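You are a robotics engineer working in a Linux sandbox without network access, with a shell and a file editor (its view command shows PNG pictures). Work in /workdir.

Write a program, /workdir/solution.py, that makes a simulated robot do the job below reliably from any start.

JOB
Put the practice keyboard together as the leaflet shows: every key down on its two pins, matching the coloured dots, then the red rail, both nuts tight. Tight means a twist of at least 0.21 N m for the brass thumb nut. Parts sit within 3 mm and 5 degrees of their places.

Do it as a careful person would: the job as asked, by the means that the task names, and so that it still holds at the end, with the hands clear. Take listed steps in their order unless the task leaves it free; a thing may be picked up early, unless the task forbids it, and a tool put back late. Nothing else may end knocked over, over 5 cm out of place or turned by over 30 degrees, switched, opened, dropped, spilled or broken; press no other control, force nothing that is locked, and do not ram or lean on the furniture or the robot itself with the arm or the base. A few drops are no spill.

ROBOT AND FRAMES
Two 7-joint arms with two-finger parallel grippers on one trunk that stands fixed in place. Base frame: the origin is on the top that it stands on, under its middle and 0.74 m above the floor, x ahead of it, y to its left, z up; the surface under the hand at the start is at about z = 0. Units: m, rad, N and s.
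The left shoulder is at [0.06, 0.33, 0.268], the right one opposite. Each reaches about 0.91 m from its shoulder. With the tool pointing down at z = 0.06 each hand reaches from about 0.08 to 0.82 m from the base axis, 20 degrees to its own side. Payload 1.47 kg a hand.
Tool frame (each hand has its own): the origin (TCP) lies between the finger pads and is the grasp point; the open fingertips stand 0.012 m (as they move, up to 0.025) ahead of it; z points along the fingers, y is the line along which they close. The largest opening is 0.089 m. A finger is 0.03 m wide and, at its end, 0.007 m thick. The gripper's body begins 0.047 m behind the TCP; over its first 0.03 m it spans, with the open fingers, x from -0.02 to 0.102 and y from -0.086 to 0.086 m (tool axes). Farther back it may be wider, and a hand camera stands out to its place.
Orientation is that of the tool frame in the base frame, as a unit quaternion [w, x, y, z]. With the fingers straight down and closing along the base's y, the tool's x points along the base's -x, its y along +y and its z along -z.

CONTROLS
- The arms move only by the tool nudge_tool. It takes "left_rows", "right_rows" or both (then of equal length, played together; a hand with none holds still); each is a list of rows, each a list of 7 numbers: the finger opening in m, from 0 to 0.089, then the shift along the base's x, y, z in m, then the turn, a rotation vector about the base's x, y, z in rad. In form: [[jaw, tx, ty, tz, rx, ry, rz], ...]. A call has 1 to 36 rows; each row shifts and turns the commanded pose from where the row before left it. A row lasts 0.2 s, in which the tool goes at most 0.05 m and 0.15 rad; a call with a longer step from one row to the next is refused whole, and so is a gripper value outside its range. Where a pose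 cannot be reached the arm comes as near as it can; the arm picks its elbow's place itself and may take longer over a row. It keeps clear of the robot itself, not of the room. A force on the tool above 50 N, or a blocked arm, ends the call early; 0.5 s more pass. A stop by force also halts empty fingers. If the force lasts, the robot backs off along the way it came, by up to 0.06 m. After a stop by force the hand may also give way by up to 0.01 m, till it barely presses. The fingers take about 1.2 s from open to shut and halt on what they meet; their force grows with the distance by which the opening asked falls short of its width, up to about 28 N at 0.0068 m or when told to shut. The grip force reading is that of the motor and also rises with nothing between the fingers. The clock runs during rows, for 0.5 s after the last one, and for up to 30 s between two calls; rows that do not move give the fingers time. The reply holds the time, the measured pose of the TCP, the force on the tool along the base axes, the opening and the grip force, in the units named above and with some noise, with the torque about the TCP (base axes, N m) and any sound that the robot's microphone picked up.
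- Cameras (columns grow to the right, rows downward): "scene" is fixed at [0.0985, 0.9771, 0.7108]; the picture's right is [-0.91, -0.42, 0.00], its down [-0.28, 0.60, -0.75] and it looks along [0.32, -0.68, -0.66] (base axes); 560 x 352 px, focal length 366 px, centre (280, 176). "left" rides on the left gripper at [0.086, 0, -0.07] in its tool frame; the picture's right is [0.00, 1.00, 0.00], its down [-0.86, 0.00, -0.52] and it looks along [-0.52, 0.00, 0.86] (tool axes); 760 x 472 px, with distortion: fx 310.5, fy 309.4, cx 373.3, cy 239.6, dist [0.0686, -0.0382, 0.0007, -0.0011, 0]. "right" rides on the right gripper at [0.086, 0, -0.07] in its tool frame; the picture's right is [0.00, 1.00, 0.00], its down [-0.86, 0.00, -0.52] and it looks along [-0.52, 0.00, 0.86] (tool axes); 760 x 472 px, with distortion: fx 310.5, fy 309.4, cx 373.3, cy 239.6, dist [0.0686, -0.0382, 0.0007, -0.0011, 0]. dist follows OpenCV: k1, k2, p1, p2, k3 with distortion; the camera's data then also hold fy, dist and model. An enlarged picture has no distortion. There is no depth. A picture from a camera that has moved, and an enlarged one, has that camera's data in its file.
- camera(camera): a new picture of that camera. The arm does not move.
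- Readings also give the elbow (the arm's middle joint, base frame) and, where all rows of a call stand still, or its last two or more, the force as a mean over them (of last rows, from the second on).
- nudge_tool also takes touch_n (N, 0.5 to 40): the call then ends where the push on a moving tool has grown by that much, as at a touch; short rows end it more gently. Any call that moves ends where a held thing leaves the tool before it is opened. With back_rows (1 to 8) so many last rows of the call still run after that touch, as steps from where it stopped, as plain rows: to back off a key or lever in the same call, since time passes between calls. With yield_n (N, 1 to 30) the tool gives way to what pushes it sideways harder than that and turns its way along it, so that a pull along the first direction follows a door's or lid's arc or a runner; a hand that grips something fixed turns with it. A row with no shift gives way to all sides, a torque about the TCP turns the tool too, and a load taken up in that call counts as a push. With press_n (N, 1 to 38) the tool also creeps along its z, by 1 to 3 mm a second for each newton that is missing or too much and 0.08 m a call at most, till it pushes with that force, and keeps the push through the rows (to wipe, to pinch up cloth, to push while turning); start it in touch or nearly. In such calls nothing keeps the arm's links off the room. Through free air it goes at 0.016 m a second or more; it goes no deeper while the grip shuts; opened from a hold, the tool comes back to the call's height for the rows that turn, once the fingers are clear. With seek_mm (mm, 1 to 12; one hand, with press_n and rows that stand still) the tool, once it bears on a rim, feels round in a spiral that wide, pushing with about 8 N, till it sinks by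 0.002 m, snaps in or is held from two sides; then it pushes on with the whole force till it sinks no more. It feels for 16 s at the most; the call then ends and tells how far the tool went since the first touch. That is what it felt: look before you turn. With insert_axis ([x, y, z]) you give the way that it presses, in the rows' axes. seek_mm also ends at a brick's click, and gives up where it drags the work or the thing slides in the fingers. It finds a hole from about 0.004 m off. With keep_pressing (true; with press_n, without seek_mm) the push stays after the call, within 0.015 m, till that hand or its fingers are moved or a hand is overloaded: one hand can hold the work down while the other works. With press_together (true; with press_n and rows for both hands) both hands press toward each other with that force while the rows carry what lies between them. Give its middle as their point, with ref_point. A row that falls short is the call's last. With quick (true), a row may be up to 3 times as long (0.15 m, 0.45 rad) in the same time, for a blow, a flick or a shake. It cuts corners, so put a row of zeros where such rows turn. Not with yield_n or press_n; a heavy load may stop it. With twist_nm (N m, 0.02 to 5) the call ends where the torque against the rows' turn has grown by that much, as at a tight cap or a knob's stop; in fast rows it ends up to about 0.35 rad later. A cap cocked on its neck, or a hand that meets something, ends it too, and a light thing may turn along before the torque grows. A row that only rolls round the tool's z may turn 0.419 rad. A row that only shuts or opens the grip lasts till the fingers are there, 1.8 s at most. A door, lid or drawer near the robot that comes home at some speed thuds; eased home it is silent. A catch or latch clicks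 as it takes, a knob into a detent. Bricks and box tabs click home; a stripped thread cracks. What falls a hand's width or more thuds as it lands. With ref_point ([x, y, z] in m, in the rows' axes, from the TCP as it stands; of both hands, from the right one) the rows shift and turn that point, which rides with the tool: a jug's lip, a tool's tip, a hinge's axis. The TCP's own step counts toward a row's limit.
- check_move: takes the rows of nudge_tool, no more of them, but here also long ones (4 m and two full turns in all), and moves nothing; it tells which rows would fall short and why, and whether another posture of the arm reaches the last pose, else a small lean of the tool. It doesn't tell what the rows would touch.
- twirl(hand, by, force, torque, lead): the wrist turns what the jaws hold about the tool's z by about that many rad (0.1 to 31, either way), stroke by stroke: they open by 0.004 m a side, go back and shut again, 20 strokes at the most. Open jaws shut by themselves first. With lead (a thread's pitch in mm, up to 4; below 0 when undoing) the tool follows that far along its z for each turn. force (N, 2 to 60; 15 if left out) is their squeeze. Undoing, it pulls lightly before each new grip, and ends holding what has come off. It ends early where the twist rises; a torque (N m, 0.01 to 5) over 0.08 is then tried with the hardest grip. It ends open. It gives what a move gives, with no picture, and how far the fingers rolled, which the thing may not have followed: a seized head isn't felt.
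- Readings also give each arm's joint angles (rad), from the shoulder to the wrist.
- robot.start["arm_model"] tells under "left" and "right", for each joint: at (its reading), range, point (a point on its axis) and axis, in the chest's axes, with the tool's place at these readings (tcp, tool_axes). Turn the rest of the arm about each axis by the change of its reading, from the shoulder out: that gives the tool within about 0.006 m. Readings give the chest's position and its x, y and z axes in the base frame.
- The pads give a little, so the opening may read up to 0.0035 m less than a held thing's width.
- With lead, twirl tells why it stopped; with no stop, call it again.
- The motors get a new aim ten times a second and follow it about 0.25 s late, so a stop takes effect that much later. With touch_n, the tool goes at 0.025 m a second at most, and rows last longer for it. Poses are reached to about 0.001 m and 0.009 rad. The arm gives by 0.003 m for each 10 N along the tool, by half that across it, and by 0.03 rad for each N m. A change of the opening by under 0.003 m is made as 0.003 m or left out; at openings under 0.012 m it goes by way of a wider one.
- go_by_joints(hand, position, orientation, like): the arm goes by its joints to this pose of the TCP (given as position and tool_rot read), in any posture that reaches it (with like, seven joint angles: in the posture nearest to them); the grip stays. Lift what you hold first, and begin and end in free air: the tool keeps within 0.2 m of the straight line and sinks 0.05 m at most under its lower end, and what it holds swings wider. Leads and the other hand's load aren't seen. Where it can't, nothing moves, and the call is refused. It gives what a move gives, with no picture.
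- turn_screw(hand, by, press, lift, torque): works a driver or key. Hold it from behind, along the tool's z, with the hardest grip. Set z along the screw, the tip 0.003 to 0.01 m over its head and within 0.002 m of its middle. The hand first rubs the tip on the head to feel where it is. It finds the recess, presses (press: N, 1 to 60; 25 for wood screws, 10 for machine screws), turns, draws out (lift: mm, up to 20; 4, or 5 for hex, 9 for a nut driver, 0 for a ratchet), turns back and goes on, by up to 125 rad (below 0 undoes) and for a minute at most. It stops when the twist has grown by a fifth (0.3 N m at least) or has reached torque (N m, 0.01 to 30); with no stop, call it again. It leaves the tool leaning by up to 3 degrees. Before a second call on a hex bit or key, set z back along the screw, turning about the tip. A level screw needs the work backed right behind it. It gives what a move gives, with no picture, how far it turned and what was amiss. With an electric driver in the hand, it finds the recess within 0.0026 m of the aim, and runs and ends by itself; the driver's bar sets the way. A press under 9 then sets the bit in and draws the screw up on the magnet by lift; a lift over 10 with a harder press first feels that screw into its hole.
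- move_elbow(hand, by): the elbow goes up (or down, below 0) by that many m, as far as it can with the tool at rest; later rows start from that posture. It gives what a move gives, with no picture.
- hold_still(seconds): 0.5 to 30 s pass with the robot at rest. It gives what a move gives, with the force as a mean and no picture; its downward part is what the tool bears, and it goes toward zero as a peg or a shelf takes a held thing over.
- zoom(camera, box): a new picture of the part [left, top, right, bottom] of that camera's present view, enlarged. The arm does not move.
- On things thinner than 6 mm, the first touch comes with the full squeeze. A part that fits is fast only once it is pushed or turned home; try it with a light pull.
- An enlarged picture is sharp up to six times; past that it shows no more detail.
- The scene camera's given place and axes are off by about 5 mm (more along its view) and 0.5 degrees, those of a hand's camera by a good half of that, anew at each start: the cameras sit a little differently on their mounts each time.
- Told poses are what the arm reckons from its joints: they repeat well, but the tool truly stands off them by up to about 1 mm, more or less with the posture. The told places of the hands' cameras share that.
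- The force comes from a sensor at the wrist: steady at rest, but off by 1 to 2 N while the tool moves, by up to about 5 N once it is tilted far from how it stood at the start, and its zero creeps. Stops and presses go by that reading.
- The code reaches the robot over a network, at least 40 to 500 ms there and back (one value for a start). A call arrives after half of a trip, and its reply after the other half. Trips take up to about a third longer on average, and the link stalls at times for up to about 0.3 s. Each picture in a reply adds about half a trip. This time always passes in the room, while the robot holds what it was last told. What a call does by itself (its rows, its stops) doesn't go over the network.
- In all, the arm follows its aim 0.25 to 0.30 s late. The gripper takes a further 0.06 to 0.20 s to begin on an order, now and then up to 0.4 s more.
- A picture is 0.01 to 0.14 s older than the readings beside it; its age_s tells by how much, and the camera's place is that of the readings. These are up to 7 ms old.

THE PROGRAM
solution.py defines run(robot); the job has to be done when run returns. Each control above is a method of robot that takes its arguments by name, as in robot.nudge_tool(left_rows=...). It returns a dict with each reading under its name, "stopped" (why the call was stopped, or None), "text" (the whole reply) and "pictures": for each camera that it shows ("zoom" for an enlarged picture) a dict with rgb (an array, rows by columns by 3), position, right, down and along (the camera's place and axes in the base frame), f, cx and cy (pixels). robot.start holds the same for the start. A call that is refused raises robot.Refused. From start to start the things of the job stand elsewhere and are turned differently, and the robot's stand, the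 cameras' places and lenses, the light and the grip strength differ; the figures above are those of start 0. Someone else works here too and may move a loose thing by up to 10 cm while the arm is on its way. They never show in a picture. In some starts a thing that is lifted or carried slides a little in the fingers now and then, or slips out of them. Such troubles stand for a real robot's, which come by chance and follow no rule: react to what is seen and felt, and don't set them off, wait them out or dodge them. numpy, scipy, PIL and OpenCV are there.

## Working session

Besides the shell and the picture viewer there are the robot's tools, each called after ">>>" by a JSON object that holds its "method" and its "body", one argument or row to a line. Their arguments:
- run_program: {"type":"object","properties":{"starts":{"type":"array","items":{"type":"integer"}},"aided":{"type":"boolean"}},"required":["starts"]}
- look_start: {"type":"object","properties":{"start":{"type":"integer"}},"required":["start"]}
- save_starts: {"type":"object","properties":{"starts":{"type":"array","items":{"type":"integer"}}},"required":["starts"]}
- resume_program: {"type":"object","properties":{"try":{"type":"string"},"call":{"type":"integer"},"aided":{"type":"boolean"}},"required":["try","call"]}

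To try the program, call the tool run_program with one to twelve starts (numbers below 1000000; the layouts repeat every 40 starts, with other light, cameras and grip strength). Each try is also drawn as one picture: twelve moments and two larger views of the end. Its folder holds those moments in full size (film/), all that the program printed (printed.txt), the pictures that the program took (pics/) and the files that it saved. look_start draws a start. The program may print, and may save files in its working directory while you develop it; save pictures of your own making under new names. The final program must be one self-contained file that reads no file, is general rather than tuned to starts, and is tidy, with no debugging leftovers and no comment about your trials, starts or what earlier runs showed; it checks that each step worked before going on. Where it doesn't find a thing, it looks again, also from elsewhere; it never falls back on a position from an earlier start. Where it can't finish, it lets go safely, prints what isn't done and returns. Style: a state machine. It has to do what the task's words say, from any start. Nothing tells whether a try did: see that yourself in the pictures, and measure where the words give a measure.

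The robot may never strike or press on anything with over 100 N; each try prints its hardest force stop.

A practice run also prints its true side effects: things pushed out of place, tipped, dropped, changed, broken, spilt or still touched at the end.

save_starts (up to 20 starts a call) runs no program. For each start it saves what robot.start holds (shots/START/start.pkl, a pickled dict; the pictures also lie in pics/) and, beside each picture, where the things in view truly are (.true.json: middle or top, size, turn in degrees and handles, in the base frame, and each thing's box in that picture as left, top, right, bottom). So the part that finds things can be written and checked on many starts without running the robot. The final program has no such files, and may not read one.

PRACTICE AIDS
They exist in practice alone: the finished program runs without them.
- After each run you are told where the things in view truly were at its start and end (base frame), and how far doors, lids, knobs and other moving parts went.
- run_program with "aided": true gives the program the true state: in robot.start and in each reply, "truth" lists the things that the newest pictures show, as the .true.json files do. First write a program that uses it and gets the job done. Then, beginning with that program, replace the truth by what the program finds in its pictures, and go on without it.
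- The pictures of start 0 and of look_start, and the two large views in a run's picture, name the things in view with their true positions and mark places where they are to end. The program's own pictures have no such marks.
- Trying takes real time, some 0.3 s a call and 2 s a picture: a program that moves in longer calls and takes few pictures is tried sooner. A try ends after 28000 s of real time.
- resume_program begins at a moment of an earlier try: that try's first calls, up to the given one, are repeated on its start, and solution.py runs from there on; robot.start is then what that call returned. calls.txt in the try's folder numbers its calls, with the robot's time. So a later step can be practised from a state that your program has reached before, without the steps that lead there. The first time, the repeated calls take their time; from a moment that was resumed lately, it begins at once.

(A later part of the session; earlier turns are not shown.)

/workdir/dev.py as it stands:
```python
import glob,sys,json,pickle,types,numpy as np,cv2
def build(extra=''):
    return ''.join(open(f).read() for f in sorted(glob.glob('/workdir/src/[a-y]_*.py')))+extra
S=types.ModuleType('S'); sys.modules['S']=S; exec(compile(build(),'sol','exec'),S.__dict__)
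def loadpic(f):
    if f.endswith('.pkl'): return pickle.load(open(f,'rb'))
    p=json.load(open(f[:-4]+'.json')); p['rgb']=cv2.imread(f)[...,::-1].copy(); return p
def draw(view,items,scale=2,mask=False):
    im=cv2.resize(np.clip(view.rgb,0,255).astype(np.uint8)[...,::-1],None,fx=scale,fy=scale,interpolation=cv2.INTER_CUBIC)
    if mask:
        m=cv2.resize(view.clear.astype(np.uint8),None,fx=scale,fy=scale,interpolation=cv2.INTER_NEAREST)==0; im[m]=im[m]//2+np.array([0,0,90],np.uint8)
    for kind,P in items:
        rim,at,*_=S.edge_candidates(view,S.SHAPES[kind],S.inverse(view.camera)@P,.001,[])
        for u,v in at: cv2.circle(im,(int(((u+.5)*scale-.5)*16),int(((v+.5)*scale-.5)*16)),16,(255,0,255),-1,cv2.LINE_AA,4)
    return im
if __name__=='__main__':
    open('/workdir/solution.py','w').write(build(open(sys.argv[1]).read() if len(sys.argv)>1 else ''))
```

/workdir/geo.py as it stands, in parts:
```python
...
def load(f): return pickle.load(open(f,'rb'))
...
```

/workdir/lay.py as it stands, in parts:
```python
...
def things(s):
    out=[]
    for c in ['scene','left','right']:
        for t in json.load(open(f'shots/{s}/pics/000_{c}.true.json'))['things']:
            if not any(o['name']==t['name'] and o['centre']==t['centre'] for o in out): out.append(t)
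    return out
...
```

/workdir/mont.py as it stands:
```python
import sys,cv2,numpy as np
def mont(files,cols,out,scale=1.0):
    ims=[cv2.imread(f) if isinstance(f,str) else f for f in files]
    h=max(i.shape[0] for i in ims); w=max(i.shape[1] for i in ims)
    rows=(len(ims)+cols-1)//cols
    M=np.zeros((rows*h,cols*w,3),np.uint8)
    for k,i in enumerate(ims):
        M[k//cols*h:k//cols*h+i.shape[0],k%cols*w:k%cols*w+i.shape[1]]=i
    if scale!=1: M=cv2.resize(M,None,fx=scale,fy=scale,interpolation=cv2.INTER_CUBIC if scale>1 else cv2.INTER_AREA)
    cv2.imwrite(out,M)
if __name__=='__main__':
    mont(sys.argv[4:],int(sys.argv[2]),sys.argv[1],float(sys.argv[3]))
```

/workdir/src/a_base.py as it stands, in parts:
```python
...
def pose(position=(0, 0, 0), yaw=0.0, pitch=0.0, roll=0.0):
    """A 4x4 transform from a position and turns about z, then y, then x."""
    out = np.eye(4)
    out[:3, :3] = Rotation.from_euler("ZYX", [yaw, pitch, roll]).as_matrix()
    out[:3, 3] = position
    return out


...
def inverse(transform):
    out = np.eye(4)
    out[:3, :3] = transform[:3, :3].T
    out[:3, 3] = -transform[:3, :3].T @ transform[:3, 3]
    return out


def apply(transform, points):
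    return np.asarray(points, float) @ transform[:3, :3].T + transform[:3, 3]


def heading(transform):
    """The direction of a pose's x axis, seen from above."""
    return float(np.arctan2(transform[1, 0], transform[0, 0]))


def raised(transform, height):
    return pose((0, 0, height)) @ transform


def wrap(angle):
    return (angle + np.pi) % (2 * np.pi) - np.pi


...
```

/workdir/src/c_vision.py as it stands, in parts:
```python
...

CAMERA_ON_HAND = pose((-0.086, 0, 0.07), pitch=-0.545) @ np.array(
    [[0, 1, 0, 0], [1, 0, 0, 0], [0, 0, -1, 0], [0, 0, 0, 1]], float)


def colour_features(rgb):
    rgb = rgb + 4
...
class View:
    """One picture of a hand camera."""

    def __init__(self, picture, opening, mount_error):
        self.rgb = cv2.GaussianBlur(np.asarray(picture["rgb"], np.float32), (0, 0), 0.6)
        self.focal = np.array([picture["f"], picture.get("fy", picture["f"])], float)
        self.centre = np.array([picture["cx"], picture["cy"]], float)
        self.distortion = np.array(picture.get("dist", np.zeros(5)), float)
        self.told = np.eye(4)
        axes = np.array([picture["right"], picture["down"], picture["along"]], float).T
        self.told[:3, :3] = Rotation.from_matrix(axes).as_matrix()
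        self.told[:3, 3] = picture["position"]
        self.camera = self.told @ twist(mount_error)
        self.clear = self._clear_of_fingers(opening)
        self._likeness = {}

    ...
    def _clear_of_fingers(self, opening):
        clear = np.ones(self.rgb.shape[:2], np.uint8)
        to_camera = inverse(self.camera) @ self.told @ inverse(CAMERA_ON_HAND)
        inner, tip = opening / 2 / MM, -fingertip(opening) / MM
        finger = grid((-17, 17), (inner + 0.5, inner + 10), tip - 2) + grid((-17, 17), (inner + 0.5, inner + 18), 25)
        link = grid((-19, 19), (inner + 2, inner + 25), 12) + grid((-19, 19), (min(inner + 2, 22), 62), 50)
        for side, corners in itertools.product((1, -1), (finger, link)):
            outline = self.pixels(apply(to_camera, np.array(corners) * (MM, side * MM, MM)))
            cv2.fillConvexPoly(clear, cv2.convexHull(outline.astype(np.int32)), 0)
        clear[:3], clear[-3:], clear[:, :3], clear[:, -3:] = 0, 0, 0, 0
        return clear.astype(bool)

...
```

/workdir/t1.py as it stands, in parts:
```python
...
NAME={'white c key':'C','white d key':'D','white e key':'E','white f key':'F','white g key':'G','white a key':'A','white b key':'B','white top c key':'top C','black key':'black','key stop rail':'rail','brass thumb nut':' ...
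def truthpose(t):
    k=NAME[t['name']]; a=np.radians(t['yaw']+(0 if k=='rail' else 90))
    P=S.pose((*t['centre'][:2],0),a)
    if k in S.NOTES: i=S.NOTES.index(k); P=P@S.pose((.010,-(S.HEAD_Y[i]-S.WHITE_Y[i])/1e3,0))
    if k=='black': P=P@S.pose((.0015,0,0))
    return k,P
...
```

View /workdir/start0/pics/000_scene.png

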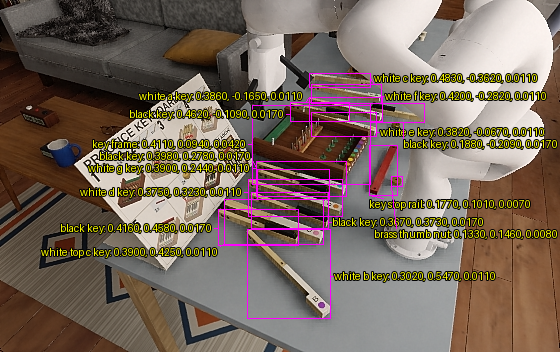

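```bash
cd /workdir && ls runs/ runs/006_start0 runs/007_start0 | head -120; cat lay.py; python3 -c "
from lay import things
for t in things(0): print(t)
"
```

```text
runs/:
002_start1
004_start0
005_start0
006_start0
007_start0
008_start0
009_start0
010_start1
010_start17
010_start2
010_start25
010_start26
010_start29
010_start35
010_start36
010_start38
010_start4
010_start6
010_start8

runs/006_start0:
calls.txt
film
film.png
grip.pkl
grip.png
held.pkl
held.png
held2.pkl
held2.png
pics
pre.pkl
pre.png
printed.txt
solution.py
touch.pkl
touch.png
u1.pkl
u1.png
u2.pkl
u2.png
under.pkl
under.png
v0_bak.pkl
v0_bak.png
v0_bal.pkl
v0_bal.png
v0_fro.pkl
v0_fro.png
v0_full.pkl
v0_full.png
v10_bak.pkl
v10_bak.png
v10_bal.pkl
v10_bal.png
v10_fro.pkl
v10_fro.png
v10_full.pkl
v10_full.png
v11_bak.pkl
v11_bak.png
v11_bal.pkl
v11_bal.png
v11_fro.pkl
v11_fro.png
v11_full.pkl
v11_full.png
v12_bak.pkl
v12_bak.png
v12_bal.pkl
v12_bal.png
v12_fro.pkl
v12_fro.png
v12_full.pkl
v12_full.png
v13_bak.pkl
v13_bak.png
v13_bal.pkl
v13_bal.png
v13_fro.pkl
v13_fro.png
v13_full.pkl
v13_full.png
v1_bak.pkl
v1_bak.png
v1_bal.pkl
v1_bal.png
v1_fro.pkl
v1_fro.png
v1_full.pkl
v1_full.png
v2_bak.pkl
v2_bak.png
v2_bal.pkl
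v2_bal.png
v2_fro.pkl
v2_fro.png
v2_full.pkl
v2_full.png
v3_bak.pkl
v3_bak.png
v3_bal.pkl
v3_bal.png
v3_fro.pkl
v3_fro.png
v3_full.pkl
v3_full.png
v4_bak.pkl
v4_bak.png
v4_bal.pkl
v4_bal.png
v4_fro.pkl
v4_fro.png
v4_full.pkl
v4_full.png
v5_bak.pkl
v5_bak.png
v5_bal.pkl
v5_bal.png
import json,pickle,numpy as np,cv2
from mont import mont
def things(s):
    out=[]
    for c in ['scene','left','right']:
        for t in json.load(open(f'shots/{s}/pics/000_{c}.true.json'))['things']:
            if not any(o['name']==t['name'] and o['centre']==t['centre'] for o in out): out.append(t)
    return out
if __name__=='__main__':
  ims=[]
  keys=set()
  for s in range(40):
    T=things(s)
    st=pickle.load(open(f'shots/{s}/start.pkl','rb'))
    im=np.full((330,560,3),255,np.uint8)
    P=lambda x,y:(int(280-y*400),int(300-x*400))
    for t in T:
        keys|=set(t.keys())
        a=np.radians(t['yaw']);R=np.array([[np.cos(a),-np.sin(a)],[np.sin(a),np.cos(a)]])
        sx,sy=t['size'][:2]
        pts=np.array([P(*(np.array(t['centre'][:2])+R@np.array([i*sx/2,j*sy/2]))) for i,j in [(-1,-1),(1,-1),(1,1),(-1,1)]])
        col=(0,0,0) if 'black' in t['name'] else (0,0,255) if 'rail' in t['name'] else (0,160,200) if 'nut' in t['name'] else (200,100,0)
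        cv2.polylines(im,[pts],True,col,1)
        if 'key' in t['name'] and 'rail' not in t['name']:
            p=P(*(np.array(t['centre'][:2])+R@np.array([0,-sy/2])))
            cv2.circle(im,p,3,col,-1)
            if 'white' in t['name']: cv2.putText(im,t['name'][6:-4].replace('top c','C2'),(p[0]-4,p[1]+12),0,0.4,(0,0,0))
    for y in(.33,-.33): cv2.circle(im,P(.06,y),25,(128,128,128),1)
    cv2.putText(im,f'{s} n={len(T)}',(5,20),0,0.7,(0,0,0))
    ims.append(im)
    fr=[t for t in T if t['name']=='key frame']
    print(s,len(T),fr[0]['centre'],fr[0]['yaw'],fr[0]['size'],st['pictures']['scene']['position'],st['left_position'],st['right_position'],[t['name'] for t in T if not any(w in t['name'] for w in['key','nut'])], set(t['tilt'] for t in T), st['chest position'])
  print(keys)
  mont(ims[:12],3,'v/a.png');mont(ims[12:24],3,'v/b.png');mont(ims[24:],4,'v/c.png')
{'name': 'key frame', 'centre': [0.411, 0.094, 0.042], 'size': [0.226, 0.3, 0.083], 'yaw': -94.0, 'tilt': 0, 'foot_top_z': [0.0, 0.083], 'box': [252, 105, 370, 184]}
{'name': 'white c key', 'centre': [0.483, -0.362, 0.011], 'size': [0.022, 0.27, 0.022], 'yaw': 99.0, 'tilt': 0, 'foot_top_z': [0.0, 0.022], 'box': [309, 73, 370, 87]}
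{'name': 'white d key', 'centre': [0.375, 0.323, 0.011], 'size': [0.022, 0.27, 0.022], 'yaw': -89.0, 'tilt': 0, 'foot_top_z': [0.0, 0.022], 'box': [248, 179, 342, 216]}
{'name': 'white e key', 'centre': [0.382, -0.067, 0.011], 'size': [0.022, 0.27, 0.022], 'yaw': -90.0, 'tilt': 0, 'foot_top_z': [0.0, 0.022], 'box': [311, 112, 376, 136]}
{'name': 'white f key', 'centre': [0.42, -0.282, 0.011], 'size': [0.022, 0.27, 0.022], 'yaw': -88.0, 'tilt': 0, 'foot_top_z': [0.0, 0.022], 'box': [311, 84, 381, 103]}
{'name': 'white g key', 'centre': [0.39, 0.244, 0.011], 'size': [0.022, 0.27, 0.022], 'yaw': -90.0, 'tilt': 0, 'foot_top_z': [0.0, 0.022], 'box': [256, 161, 346, 196]}
{'name': 'white a key', 'centre': [0.386, -0.165, 0.011], 'size': [0.022, 0.27, 0.022], 'yaw': -91.0, 'tilt': 0, 'foot_top_z': [0.0, 0.022], 'box': [309, 97, 382, 121]}
{'name': 'white b key', 'centre': [0.302, 0.547, 0.011], 'size': [0.022, 0.27, 0.022], 'yaw': -115.0, 'tilt': 0, 'foot_top_z': [0.0, 0.022], 'box': [247, 229, 330, 318]}
{'name': 'white top c key', 'centre': [0.39, 0.425, 0.011], 'size': [0.022, 0.27, 0.022], 'yaw': -90.0, 'tilt': 0, 'foot_top_z': [0.0, 0.022], 'box': [224, 199, 323, 244]}
{'name': 'black key', 'centre': [0.398, 0.278, 0.017], 'size': [0.012, 0.219, 0.034], 'yaw': -91.0, 'tilt': 0, 'foot_top_z': [0.0, 0.034], 'box': [257, 169, 329, 199]}
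{'name': 'black key', 'centre': [0.367, 0.373, 0.017], 'size': [0.012, 0.219, 0.034], 'yaw': -92.0, 'tilt': 0, 'foot_top_z': [0.0, 0.034], 'box': [251, 192, 328, 228]}
{'name': 'black key', 'centre': [0.416, 0.458, 0.017], 'size': [0.012, 0.219, 0.034], 'yaw': -90.0, 'tilt': 0, 'foot_top_z': [0.0, 0.034], 'box': [218, 209, 298, 245]}
{'name': 'black key', 'centre': [0.462, -0.109, 0.017], 'size': [0.012, 0.219, 0.034], 'yaw': -89.0, 'tilt': 0, 'foot_top_z': [0.0, 0.034], 'box': [290, 102, 349, 121]}
{'name': 'black key', 'centre': [0.188, -0.209, 0.017], 'size': [0.012, 0.219, 0.034], 'yaw': 94.0, 'tilt': 0, 'foot_top_z': [0.0, 0.034], 'box': [370, 103, 424, 122]}
{'name': 'key stop rail', 'centre': [0.177, 0.101, 0.007], 'size': [0.226, 0.022, 0.014], 'yaw': 88.0, 'tilt': 0, 'foot_top_z': [0.0, 0.014], 'box': [369, 145, 397, 195]}
{'name': 'brass thumb nut', 'centre': [0.133, 0.146, 0.008], 'size': [0.028, 0.027, 0.016], 'yaw': -93.0, 'tilt': 0, 'foot_top_z': [0.0, 0.016], 'box': [391, 176, 402, 186]}
```

```bash
cd /workdir && python3 -c "
from dev import *
from mont import mont
ims=[]
for f,o in [('runs/007_start0/pre.pkl',.036),('runs/007_start0/held.pkl',.0128),('runs/006_start0/v0_full.pkl',.0888),('runs/006_start0/v3_full.pkl',.0888)]:
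    v=S.View(loadpic(f),o,np.zeros(6)); ims.append(draw(v,[],1,True))
mont(ims,2,'v/a.png')
"; cat mont.py; cat runs/007_start0/solution.py | tail -30
```

```text
import sys,cv2,numpy as np
def mont(files,cols,out,scale=1.0):
    ims=[cv2.imread(f) if isinstance(f,str) else f for f in files]
    h=max(i.shape[0] for i in ims); w=max(i.shape[1] for i in ims)
    rows=(len(ims)+cols-1)//cols
    M=np.zeros((rows*h,cols*w,3),np.uint8)
    for k,i in enumerate(ims):
        M[k//cols*h:k//cols*h+i.shape[0],k%cols*w:k%cols*w+i.shape[1]]=i
    if scale!=1: M=cv2.resize(M,None,fx=scale,fy=scale,interpolation=cv2.INTER_CUBIC if scale>1 else cv2.INTER_AREA)
    cv2.imwrite(out,M)
if __name__=='__main__':
    mont(sys.argv[4:],int(sys.argv[2]),sys.argv[1],float(sys.argv[3]))
        r=s.r.camera(camera=h); s.save(name,r['pictures'][h],r); return r['pictures'][h]
    def zoom(s,h,box,name):
        r=s.r.zoom(camera=h,box=[int(b) for b in box]); p=r['pictures']['zoom']; s.save(name,p,r); return p
    def zat(s,h,P,half,name):
        p,R=s.pose(h); q=R.T@(np.array(P)-p)-CP
        z=q@CA; u=373+310*q[1]/z; v=240+310*(q@np.array([-.8551,0,-.5184]))/z
        u=np.clip(u,half,760-half); v=np.clip(v,half*.62,472-half*.62)
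        return s.zoom(h,[u-half,v-half*.62,u+half,v+half*.62],name)
def run(robot):
    x=X(robot)
    x.go('right',[.40,-.3,.3])
    x.go('left',[.385,.323,.12],Rz(.017)@DOWN,jaw=.036,settle=3)
    x.go('left',[.385,.323,.035],settle=2)
    x.cam('left','pre')
    x.go('left',[.385,.323,.015],step=.005,touch_n=4)
    x.cam('left','touch')
    z=x.pose('left')[0][2]
    x.go('left',[.385,.323,z+.010],settle=2)
    x.go('left',None,jaw=0,settle=2)
    x.cam('left','grip')
    x.go('left',[.385,.323,.2],settle=3)
    x.cam('left','held')
    x.go('left',[.42,.12,.3],Rx(-1.3)@DOWN,settle=3)
    print(x.last['left_joint angles'])
    x.cam('left','held2')
    for k,(p,R) in enumerate([([.40,-.06,.25],Rx(1.0)@DOWN),([.33,-.02,.28],Rx(1.2)@DOWN),([.44,-.03,.28],Rx(1.2)@DOWN),([.42,.05,.40],Rx(.3)@Ry(.3)@DOWN)][:3]):
        x.go('right',p,R,settle=3)
        x.cam('right',f'under{k}')
        x.zat('right',[.42,.10,.29],65,f'u{k}a')
        x.zat('right',[.30,.10,.29],65,f'u{k}b')
```

View /workdir/v/a.png

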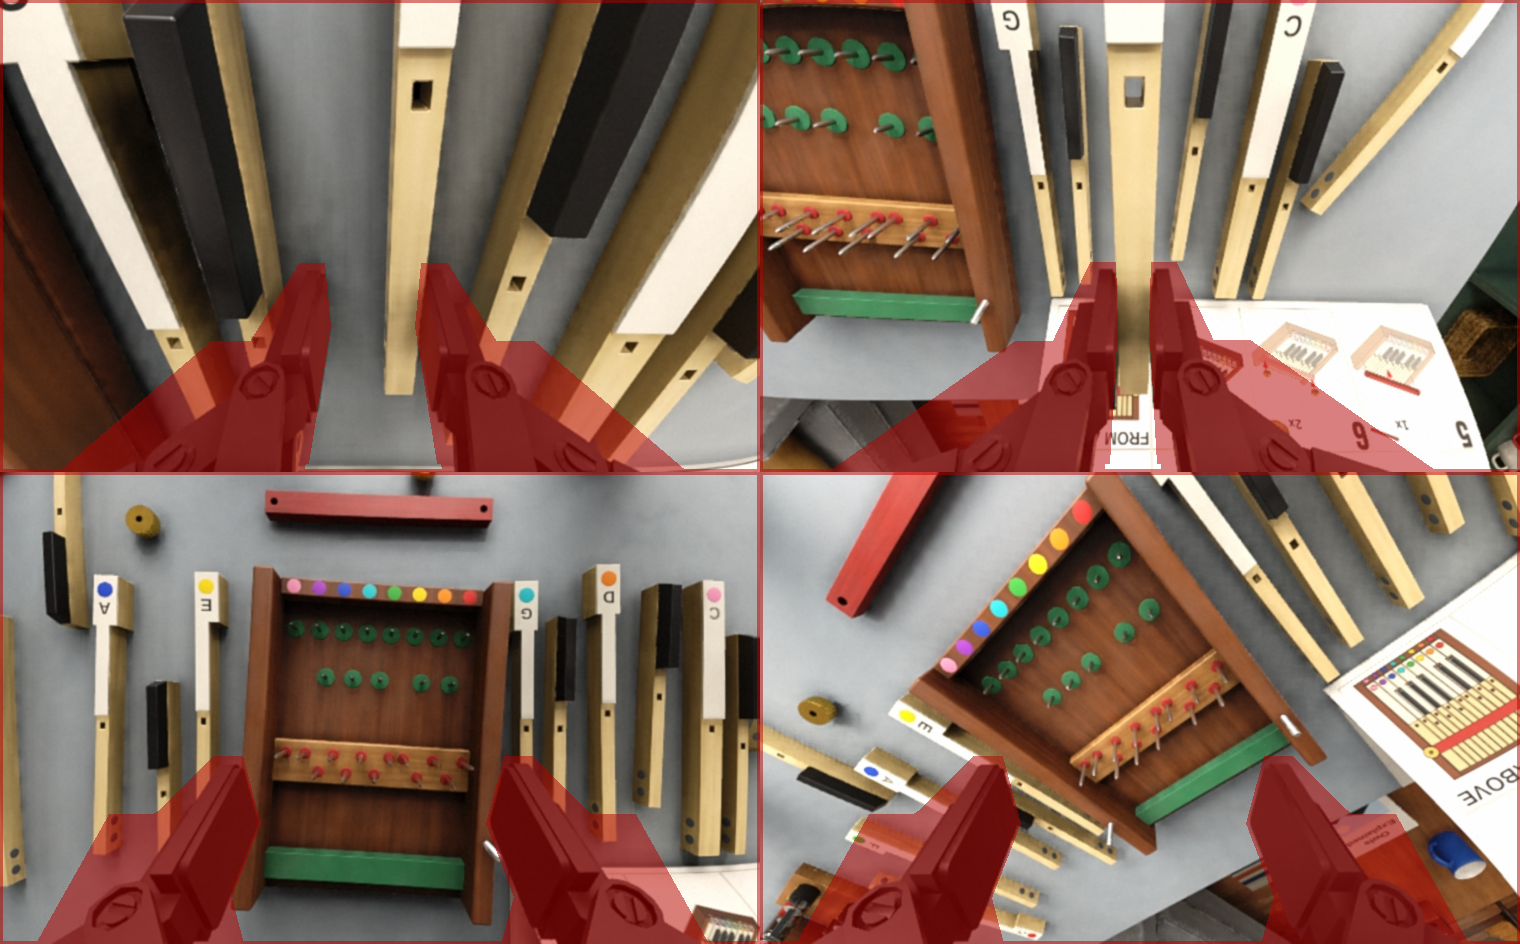

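```bash
cd /workdir && cat > t3.py <<'EOF'
from t1 import *
SH={'L':np.array([.06,.33]),'R':np.array([.06,-.33])}
def rects(k,P):
    out=[]
    for lo,hi in S.SHAPES[k].boxes:
        xs=np.linspace(lo[0],hi[0],max(2,int((hi[0]-lo[0])/.003))); 
        pts=np.array([(x,y,hi[2]) for x in xs for y in (lo[1],hi[1])]); out.append(S.apply(P,pts))
    return np.vstack(out)
for s in range(40):
    T=[truthpose(t) for t in things(s) if t['name'] in NAME]
    F=[P for k,P in T if k=='frame'][0]; msg=[]
    st=pickle.load(open(f'shots/{s}/start.pkl','rb'))
    for i,(k,P) in enumerate(T):
        if k=='frame': continue
        gx=.038 if k in S.NOTES else .021 if k=='black' else 0
        G=P@S.pose((gx,0,0)); g=G[:2,3]
        ys=[S.WHITE_Y[S.NOTES.index(k)]/1e3] if k in S.NOTES else [.073,-.05] if k=='black' else [0] if k=='rail' else [.105,-.105]
        pl=[S.apply(F,(.055 if gx else .082,y,0))[:2] for y in ys]
        r={h:(np.linalg.norm(g-c),min(np.linalg.norm(p-c) for p in pl),max(np.linalg.norm(p-c) for p in pl)) for h,c in SH.items()}
        ok=[h for h in r if .2<r[h][0]<.69 and r[h][2]<.69]
        if not ok: msg.append(f"{k}@{g.round(2)} hd{np.degrees(S.heading(P)):.0f} "+' '.join(f"{h}:{r[h][0]:.2f}/{r[h][1]:.2f}-{r[h][2]:.2f}" for h in r))
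        for j,(k2,P2) in enumerate(T):
            if j==i or k=='nut': continue
            q=S.apply(S.inverse(G),rects(k2,P2)); q=q[np.abs(q[:,0])<.018]
            w=(S.WHITE_WIDTH[S.NOTES.index(k)] if k in S.NOTES else 11.8 if k=='black' else 22)/2e3
            if len(q):
                m=np.abs(q[:,1]).argmin(); gap=abs(q[m,1])-w
                if gap<(.028 if k2=='frame' else .018): msg.append(f'gap {k}-{k2} {gap*1e3:.0f} z{q[m,2]*1e3:.0f}')
    p=st['pictures']['left']; R=S.Rotation.from_quat(np.roll(st['left_tool_rot'],-1)).as_matrix()
    print(s,F[:2,3],round(np.degrees(S.heading(F))),(R.T@(np.array(p['position'])-st['left_position'])).round(4),(R.T@np.array(p['along'])).round(3),round(p['f']),st['arm_model']['left']['joints'][1]['point'] if 'joints' in st['arm_model']['left'] else '')
    for m in msg: print('      ',m)
EOF
python3 t3.py; python3 -c "
import pickle
st=pickle.load(open('/workdir/shots/0/start.pkl','rb')); print(st['arm_model']['left']); print(st.keys())"
```

```text
0 [0.411 0.094] -4 [ 0.0854 -0.0002 -0.0693] [-0.518 -0.001  0.855] 310 
       gap top C-black 16 z20
       gap black-top C 16 z20
1 [0.402 0.09 ] 0 [ 0.0857 -0.001  -0.0693] [-0.519  0.     0.855] 310 
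2 [ 0.488 -0.014] 177 [ 0.0862 -0.0015 -0.0692] [-0.518  0.001  0.855] 310 
3 [0.36  0.033] 2 [ 0.0858  0.001  -0.0695] [-0.517  0.001  0.856] 310 
       gap E-black 18 z20
4 [0.429 0.104] 0 [ 0.0853  0.001  -0.0693] [-0.518  0.     0.856] 310 
       gap G-frame 23 z57
5 [ 0.453 -0.1  ] -178 [ 0.0851  0.0004 -0.0693] [-0.517 -0.     0.856] 310 
       gap G-frame 26 z57
6 [0.477 0.037] 0 [ 0.0874  0.0008 -0.0692] [-0.516 -0.001  0.856] 310 
7 [ 0.381 -0.097] -1 [ 0.0864 -0.0012 -0.0693] [-0.516 -0.001  0.857] 310 
       gap G-frame 24 z57
8 [ 0.417 -0.112] -2 [ 0.0856  0.0012 -0.0694] [-0.518 -0.001  0.855] 310 
9 [0.401 0.084] 1 [ 0.0874  0.0001 -0.0692] [-0.517  0.001  0.856] 310 
10 [ 0.413 -0.062] -4 [ 0.0854 -0.0008 -0.0695] [-0.516 -0.001  0.856] 310 
11 [0.454 0.047] 177 [ 0.0857  0.0003 -0.0696] [-0.518  0.001  0.855] 310 
       gap G-frame 25 z57
12 [ 0.371 -0.104] 2 [ 0.0862 -0.0011 -0.0693] [-0.516 -0.     0.856] 310 
13 [ 0.34  -0.011] 4 [ 0.0856  0.0011 -0.0692] [-0.517  0.001  0.856] 310 
       gap E-black 17 z20
       gap black-E 17 z20
14 [ 0.38 -0.01] 5 [ 0.0867  0.0011 -0.0692] [-0.517 -0.001  0.856] 310 
       gap E-black 16 z20
       gap black-E 16 z20
15 [0.448 0.134] -1 [ 0.0854  0.0002 -0.069 ] [-0.519 -0.002  0.855] 310 
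16 [0.414 0.094] 4 [ 0.0875 -0.0003 -0.0694] [-0.518 -0.001  0.856] 310 
17 [ 0.421 -0.203] -1 [ 0.0864 -0.001  -0.0694] [-0.519  0.     0.855] 310 
       rail@[ 0.22 -0.22] hd-83 L:0.57/0.69-0.69 R:0.20/0.46-0.46
       nut@[ 0.16 -0.28] hd53 L:0.62/0.62-0.78 R:0.11/0.44-0.50
18 [ 0.416 -0.133] 16 [ 0.0868 -0.0011 -0.0696] [-0.516  0.     0.856] 310 
19 [ 0.402 -0.11 ] 0 [ 0.0868  0.0008 -0.0694] [-0.517  0.001  0.856] 310 
       gap black-G 17 z22
20 [0.397 0.094] 3 [ 0.0867  0.001  -0.0691] [-0.517 -0.001  0.856] 310 
21 [0.4  0.19] -1 [ 0.0851 -0.0002 -0.0691] [-0.517 -0.     0.856] 310 
       gap black-G 18 z20
       nut@[0.18 0.41] hd-101 L:0.15/0.43-0.49 R:0.75/0.59-0.75
22 [ 0.421 -0.064] -2 [ 0.087   0.0009 -0.0693] [-0.517  0.     0.856] 310 
       black@[0.24 0.4 ] hd-3 L:0.20/0.53-0.61 R:0.75/0.47-0.54
23 [ 0.43  -0.007] 0 [ 0.0852  0.0008 -0.0695] [-0.517  0.001  0.856] 310 
24 [0.419 0.086] 1 [ 0.0847  0.0003 -0.0691] [-0.517  0.001  0.856] 310 
       gap E-black 16 z20
       gap black-E 17 z20
25 [ 0.398 -0.113] -1 [ 0.0861  0.0009 -0.0695] [-0.519 -0.     0.855] 310 
       gap black-C 17 z22
       nut@[ 0.18 -0.39] hd-120 L:0.73/0.54-0.69 R:0.13/0.43-0.53
26 [0.373 0.042] -5 [ 0.0875 -0.0004 -0.0696] [-0.517  0.002  0.856] 310 
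       gap top C-black 17 z20
       gap black-top C 17 z20
27 [0.445 0.094] 2 [ 0.0875 -0.0005 -0.0694] [-0.516  0.002  0.856] 310 
       gap G-black 16 z20
       gap black-G 17 z20
28 [ 0.44  -0.016] -2 [ 0.0859 -0.0011 -0.0696] [-0.516 -0.001  0.856] 310 
29 [0.346 0.235] -1 [ 0.0857 -0.     -0.0693] [-0.517 -0.001  0.856] 310 
       gap F-black 17 z20
       G@[0.08 0.48] hd-44 L:0.16/0.36-0.36 R:0.82/0.65-0.65
       nut@[0.1  0.19] hd-107 L:0.15/0.37-0.42 R:0.52/0.59-0.76
30 [ 0.434 -0.012] -4 [ 0.086  -0.0009 -0.0694] [-0.516 -0.001  0.857] 310 
31 [ 0.441 -0.016] -3 [ 0.0846 -0.0002 -0.0693] [-0.517  0.001  0.856] 310 
32 [0.352 0.148] 2 [ 0.0851 -0.0005 -0.0697] [-0.515  0.001  0.857] 310 
       gap G-frame 27 z57
       gap black-A 16 z22
       nut@[0.11 0.2 ] hd75 L:0.15/0.38-0.47 R:0.53/0.53-0.69
33 [0.442 0.14 ] -2 [ 0.0852  0.0004 -0.0692] [-0.52  -0.001  0.854] 310 
       gap top C-black 17 z20
       gap black-top C 18 z20
       nut@[0.1  0.15] hd-101 L:0.18/0.48-0.55 R:0.48/0.59-0.74
34 [ 0.441 -0.005] 0 [ 0.0856  0.0004 -0.0693] [-0.518  0.001  0.855] 310 
35 [0.414 0.186] -1 [ 0.0868 -0.0013 -0.0693] [-0.517 -0.     0.856] 310 
36 [0.412 0.38 ] -1 [ 0.0858  0.001  -0.0693] [-0.518 -0.001  0.855] 310 
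       gap E-frame 28 z57
       rail@[0.09 0.51] hd-69 L:0.18/0.44-0.44 R:0.84/0.83-0.83
37 [ 0.394 -0.006] 2 [ 0.0853  0.0003 -0.0693] [-0.518 -0.001  0.855] 310 
       gap black-F 18 z20
38 [0.394 0.194] 1 [ 0.0855 -0.0008 -0.0692] [-0.518 -0.     0.855] 310 
       black@[0.11 0.49] hd-104 L:0.17/0.39-0.43 R:0.82/0.61-0.71
       nut@[0.13 0.24] hd41 L:0.11/0.42-0.48 R:0.57/0.59-0.75
39 [0.413 0.092] -2 [ 0.0857 -0.0009 -0.0692] [-0.518 -0.001  0.856] 310 
{'at': [1.29765, -0.58992, -1.00548, 2.19196, -0.5058, 1.32662, -2.62969], 'range': [[-3.05433, 3.05433], [-2.02458, 2.05949], [-3.05433, 3.05433], [-0.05236, 3.15905], [-3.05433, 3.05433], [-1.65806, 3.10669], [-3.05433, 3.05433]], 'point': [[0.06, 0.33, 0.0], [0.06, 0.33, 0.0], [0.016, 0.487, 0.2435], [0.065, 0.4764, 0.2592], [0.3875, 0.3384, 0.2423], [0.3875, 0.3384, 0.2423], [0.4538, 0.3012, 0.1454]], 'axis': [[0.0, 0.0, -1.0], [0.9629, 0.2697, 0.0], [0.15, -0.5357, -0.831], [0.3266, 0.8202, -0.4698], [-0.8462, 0.4751, 0.2413], [0.4897, 0.8719, 0.0005], [-0.0006, -0.0002, 1.0]], 'slides': [False, False, False, False, False, False, False], 'tcp': [0.4539, 0.3012, -0.0044], 'tool_axes': [[-1.0, -0.0001, -0.0006], [-0.0001, 1.0, 0.0002], [0.0006, 0.0002, -1.0]]}
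dict_keys(['stopped', 'text', 't', 'left_position', 'left_tool_rot', 'left_force', 'left_ft_torque', 'left_gripper_width', 'left_gripper_force', 'left_joint angles', 'left_elbow', 'right_position', 'right_tool_rot', 'right_force', 'right_ft_torque', 'right_gripper_width', 'right_gripper_force', 'right_joint angles', 'right_elbow', 'chest position', 'chest axes', 'pictures', 'arm_model'])
```

```bash
cd /workdir && python3 -c "
from mont import mont
mont([f'runs/010_start{s}/{h}.png' for s in (2,17,36) for h in ('left2','left1','right1','right2')],4,'v/a.png',0.62)
"
```

```text
(no output)
```

View /workdir/v/a.png

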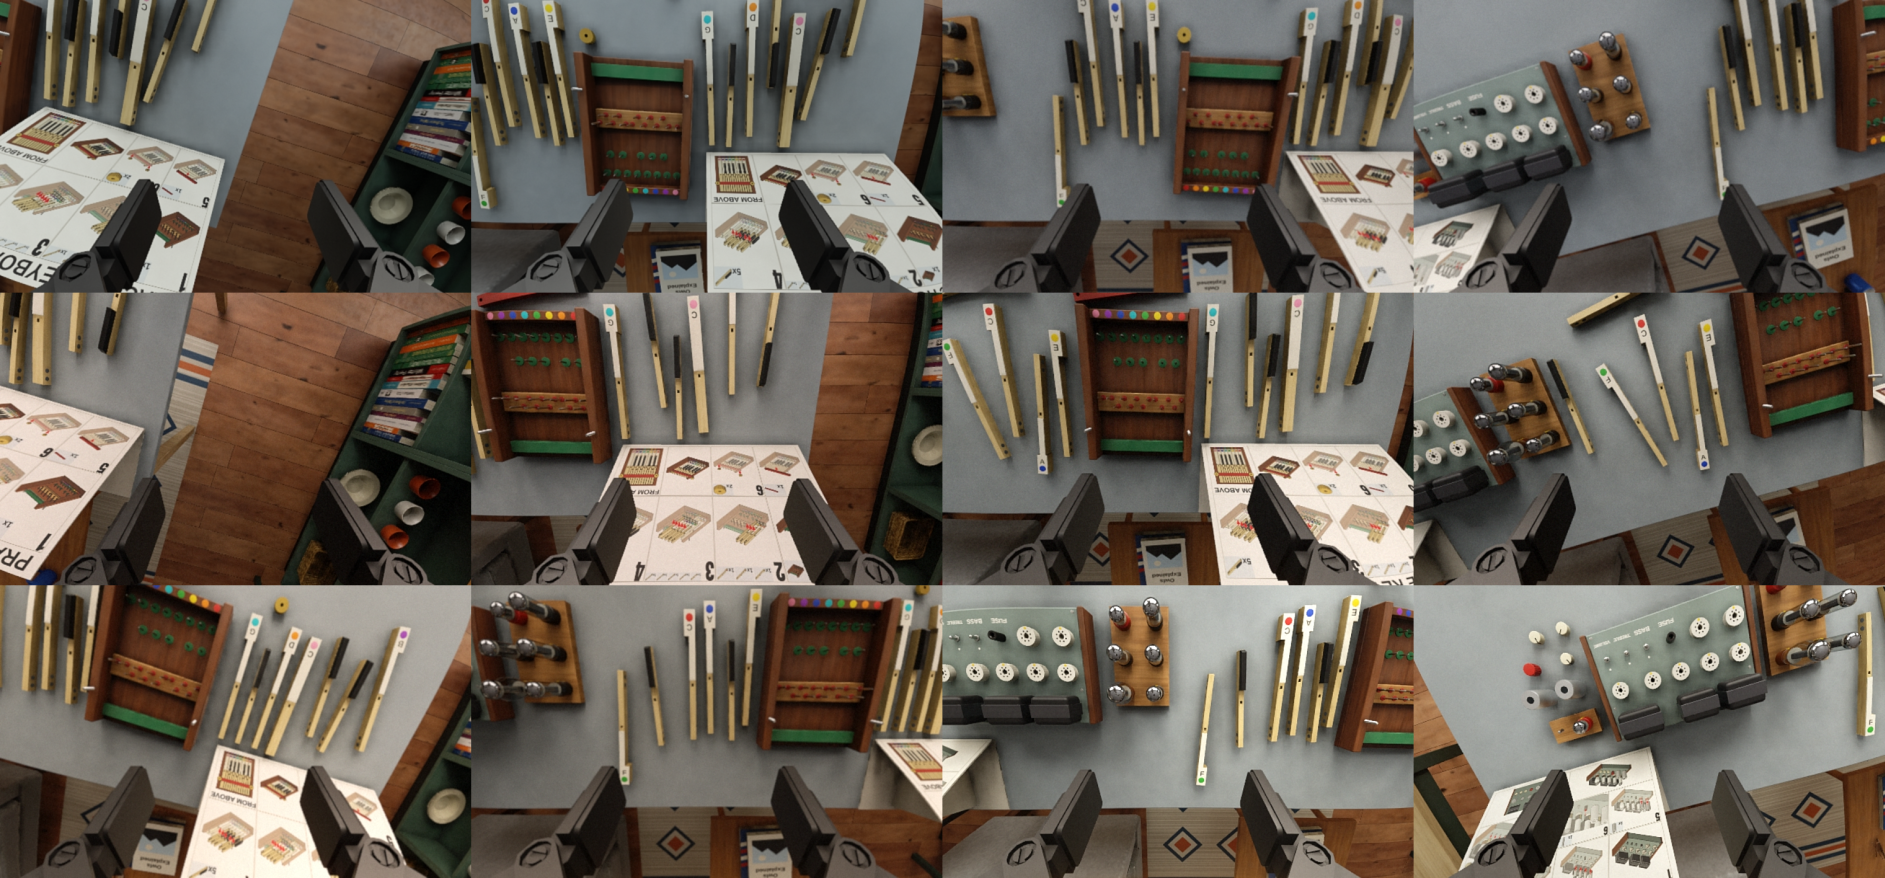

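```bash
cd /workdir && python3 - <<'EOF'
import re
s=open('src/c_vision.py').read()
s=s.replace('''CAMERA_ON_HAND = pose((-0.086, 0, 0.07), pitch=-0.545) @ np.array(
    [[0, 1, 0, 0], [1, 0, 0, 0], [0, 0, -1, 0], [0, 0, 0, 1]], float)


''','')
s=s.replace('''    def __init__(self, picture, opening, mount_error):
''','''    def __init__(self, picture, hand, opening, mount_error):
        self.hand = hand
''')
s=s.replace('''inverse(self.camera) @ self.told @ inverse(CAMERA_ON_HAND)''','''inverse(self.camera) @ self.hand''')
open('src/c_vision.py','w').write(s)
EOF
cat > src/d_arm.py <<'EOF'


# ---------------------------------------------------------------- moving

OPEN = 0.089
ROW_SHIFT, ROW_TURN, MOST_ROWS = 0.048, 0.145, 36
LEAST_WRIST = -0.6      # the wrist's turn from the arm's bearing lies within one circle from here
CAMERA_PLACE = np.array([-0.086, 0, 0.07])


def camera_over(place, yaw, tilt):
    """The hand pose that puts the camera at a place; a tilt of 0.54 looks straight down."""
    return pose(place, yaw, tilt) @ pose(-CAMERA_PLACE)


def steps_between(poses):
    return np.array([np.r_[b[:3, 3] - a[:3, 3], Rotation.from_matrix(b[:3, :3] @ a[:3, :3].T).as_rotvec()]
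                     for a, b in zip(poses, poses[1:])])


class Arm:
    """One arm with its gripper and camera."""

    def __init__(self, robot, name):
        self.robot, self.name, self.reply = robot, name, robot.start
        self.side = 1 if name == "left" else -1
        self.shoulder = np.add(robot.start["arm_model"][name]["point"][0], robot.start["chest position"])[:2]
        self.jaw = OPEN
        self.mount_error = np.zeros(6)
        self.calibrated = False

    def reading(self, name):
        return np.array(self.reply[f"{self.name}_{name}"], float)

    @property
    def hand(self):
        tool = np.eye(4)
        tool[:3, :3] = Rotation.from_quat(np.roll(self.reading("tool_rot"), -1)).as_matrix()
        tool[:3, 3] = self.reading("position")
        return tool @ TOOL_TO_HAND

    @property
    def opening(self):
        return float(self.reading("gripper_width"))

    def look(self):
        picture = self.robot.camera(camera=self.name)["pictures"][self.name]
        return View(picture, self.hand, self.opening, self.mount_error)

    def play(self, steps, **options):
        """Runs rows of shifts and turns; tells whether they ran to their end."""
        rows = [[self.jaw, *map(float, step)] for step in steps]
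        for first in range(0, len(rows), MOST_ROWS):
            self.reply = self.robot.nudge_tool(**{f"{self.name}_rows": rows[first:first + MOST_ROWS]}, **options)
            if self.reply["stopped"]:
                return False
        return True

    def grip(self, opening):
        self.jaw = float(opening)
        return self.play(np.zeros((2, 6)))

    def move(self, target, pace=ROW_SHIFT, rest=1, **options):
        """Goes straight to a pose, by `pace` a row."""
        step = steps_between([self.hand, target])[0]
        count = int(max(np.linalg.norm(step[:3]) / pace, np.linalg.norm(step[3:]) / ROW_TURN)) + 1
        return self.play([step / count] * count + [np.zeros(6)] * rest, **options)

    def miss(self, target):
        """How far the hand is from a pose, in m and in rad."""
        step = steps_between([self.hand, target])[0]
        return np.linalg.norm(step[:3]), np.linalg.norm(step[3:])

    def polar(self, hand):
        """A hand pose as reach and bearing from the shoulder, wrist turn, height, pitch and roll."""
        away = hand[:2, 3] - self.shoulder
        bearing = np.arctan2(away[1], away[0])
        yaw, pitch, roll = Rotation.from_matrix(hand[:3, :3]).as_euler("ZYX")
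        wrist = (self.side * (yaw - bearing) - LEAST_WRIST) % (2 * np.pi) + LEAST_WRIST
        return np.array([np.linalg.norm(away), bearing, wrist, hand[2, 3], pitch, roll])

    def polar_now(self):
        now = self.polar(self.hand)
        by_joint = self.reading("joint angles")[6] + np.pi - 0.2
        now[2] = by_joint + wrap(now[2] - by_joint)
        return now

    def from_polar(self, polar):
        reach, bearing, wrist, height, pitch, roll = polar
        place = self.shoulder + reach * np.array([np.cos(bearing), np.sin(bearing)])
        return pose((*place, height), bearing + self.side * wrist, pitch, roll)

    def sweep(self, corners):
        """Hand poses, a row apart, through corners given in polar form."""
        poses = [self.from_polar(corners[0])]
        for a, b in zip(corners, corners[1:]):
            reach, bearing, wrist, height, pitch, roll = b - a
            way = np.linalg.norm([reach, bearing * max(a[0], b[0]), height])
            turn = np.linalg.norm([bearing + self.side * wrist, abs(pitch) + abs(roll)])
            count = int(max(way / ROW_SHIFT, turn / ROW_TURN, abs(wrist) / (1.5 * ROW_TURN))) + 1
            poses += [self.from_polar(a + (b - a) * k / count) for k in range(1, count + 1)]
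        return poses

    def travel(self, target):
        poses = self.sweep([self.polar_now(), self.polar(target)])
        return self.play([*steps_between(poses), np.zeros(6)])
EOF
cat > x_reach.py <<'EOF'

def extra(r): return [l for l in r['text'].split('\n') if not l.startswith(('left_','right_','chest','t:'))]
def run(robot):
    arms=[Arm(robot,n) for n in('left','right')]
    for a in arms: a.move(raised(a.hand,.37-a.hand[2,3]))
    a=arms[0]
    for az in (0.3,1.4,-1.0):
      for phi in (0.,1.6,3.1,4.7):
        a.travel(a.from_polar(np.array([.33,az,phi,.25,0,0])))
        out=[]
        for r in (.2,.17,.15,.13,.11):
            P=a.sweep([a.polar_now(),np.array([r,az,phi,.13,0,0])])
            P.append(raised(P[-1],-.095))
            rows=[[.03,*map(float,s)] for s in steps_between(P)]
            c=robot.check_move(left_rows=rows)
            if az==.3 and phi==0: print(r,list(c.keys()),c['text'][:600])
            out.append(c['text'].replace('\n',' ')[:110])
        print(az,phi,a.reading('joint angles'));print('   '+'\n   '.join(out))
EOF
python3 dev.py x_reach.py
```

```text
(no output)
```

>>> {"method": "run_program", "body": {
  "starts": [0],
  "aided": true
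}}

```text
start 0: the program ran to its end; ended at 58 s after 75 calls; force stops 0; side effects: none; picture: runs/011_start0/film.png
truly, at the start (base frame, m): key frame middle [0.411, 0.094, 0.042], turned -94.0 degrees; white c key middle [0.483, -0.362, 0.011], turned 99.0 degrees; white d key middle [0.375, 0.323, 0.011], turned -89.0 degrees; white e key middle [0.382, -0.067, 0.011], turned -90.0 degrees; white f key middle [0.42, -0.282, 0.011], turned -88.0 degrees; white g key middle [0.39, 0.244, 0.011], turned -90.0 degrees; white a key middle [0.386, -0.165, 0.011], turned -91.0 degrees; white b key middle [0.302, 0.547, 0.011], turned -115.0 degrees; white top c key middle [0.39, 0.425, 0.011], turned -90.0 degrees; black key middle [0.398, 0.278, 0.017], turned -91.0 degrees; black key middle [0.367, 0.373, 0.017], turned -92.0 degrees; black key middle [0.416, 0.458, 0.017], turned -90.0 degrees; black key middle [0.462, -0.109, 0.017], turned -89.0 degrees; black key middle [0.188, -0.209, 0.017], turned 94.0 degrees; key stop rail middle [0.177, 0.101, 0.007], turned 88.0 degrees; brass thumb nut middle [0.133, 0.146, 0.008], turned -93.0 degrees
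truly, at the end (base frame, m): key frame middle [0.411, 0.094, 0.042], turned -94.0 degrees; white c key middle [0.483, -0.362, 0.011], turned 99.0 degrees; white d key middle [0.375, 0.323, 0.011], turned -89.0 degrees; white e key middle [0.382, -0.067, 0.011], turned -90.0 degrees; white f key middle [0.42, -0.282, 0.011], turned -88.0 degrees; white g key middle [0.39, 0.244, 0.011], turned -90.0 degrees; white a key middle [0.386, -0.165, 0.011], turned -91.0 degrees; white b key middle [0.302, 0.547, 0.011], turned -115.0 degrees; white top c key middle [0.39, 0.425, 0.011], turned -90.0 degrees; black key middle [0.398, 0.278, 0.017], turned -91.0 degrees; black key middle [0.367, 0.373, 0.017], turned -92.0 degrees; black key middle [0.416, 0.458, 0.017], turned -90.0 degrees; black key middle [0.462, -0.109, 0.017], turned -89.0 degrees; black key middle [0.188, -0.209, 0.017], turned 94.0 degrees; key stop rail middle [0.177, 0.101, 0.007], turned 88.0 degrees; brass thumb nut middle [0.133, 0.146, 0.008], turned -93.0 degrees
row 6 (row 6: joint 2, 4 at its end (1 is at the shoulder); short by 0.008 m and 0
   left hand would fall short: row 5, 6 (row 5: the arm would meet the robot's body; short by 0.008 m and 0.0 rad
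   left hand would fall short: row 5, 6 (row 5: the arm would meet the robot's body; short by 0.029 m and 0.0 rad
   left hand would fall short: row 5, 6, 7 (row 5: the arm would meet the robot's body; short by 0.008 m and 0.0 
-1.0 0.0 [ 1.47  -0.538 -0.398  2.435 -0.211  1.218 -2.95 ]
   every row is in reach
   left hand would fall short: row 5, 6 (row 5: the arm would meet the robot's body; short by 0.005 m and 0.0 rad
   left hand would fall short: row 5, 6 (row 5: the arm would meet the robot's body; short by 0.022 m and 0.0 rad
   left hand would fall short: row 4, 5, 6 (row 4: the arm would meet the robot's body; short by 0.012 m and 0.0 
   left hand would fall short: row 5, 6, 7 (row 5: the arm would meet the robot's body; short by 0.042 m and 0.0 
-1.0 1.6 [ 1.152 -0.494 -0.127  2.438 -0.066  1.199 -1.48 ]
   every row is in reach
   left hand would fall short: row 6 (row 6: joint 2, 4 at its end (1 is at the shoulder); short by 0.016 m and 0
   left hand would fall short: row 5, 6 (row 5: the arm would meet the robot's body; short by 0.008 m and 0.0 rad
   left hand would fall short: row 5, 6 (row 5: the arm would meet the robot's body; short by 0.029 m and 0.0 rad
   left hand would fall short: row 5, 6, 7 (row 5: the arm would meet the robot's body; short by 0.005 m and 0.0 
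-1.0 3.1 [ 0.866 -0.496  0.119  2.44   0.058  1.196 -0.091]
   every row is in reach
   left hand would fall short: row 6 (row 6: joint 2, 4 at its end (1 is at the shoulder); short by 0.013 m and 0
   left hand would fall short: row 6 (row 6: joint 2, 4 at its end (1 is at the shoulder); short by 0.049 m and 0
   left hand would fall short: row 6 (row 6: joint 2, 4 at its end (1 is at the shoulder); short by 0.076 m and 0
   left hand would fall short: row 6, 7 (row 6: the arm would meet the robot's body; short by 0.021 m and 0.0 rad
-1.0 4.7 [ 0.525 -0.545  0.4    2.438  0.216  1.222  1.356]
   every row is in reach
   every row is in reach
   left hand would fall short: row 5, 6 (row 5: the arm would meet the robot's body; short by 0.007 m and 0.0 rad
   left hand would fall short: row 5, 6 (row 5: the arm would meet the robot's body; short by 0.028 m and 0.0 rad
   left hand would fall short: row 5, 6, 7 (row 5: the arm would meet the robot's body; short by 0.004 m and 0.0
```

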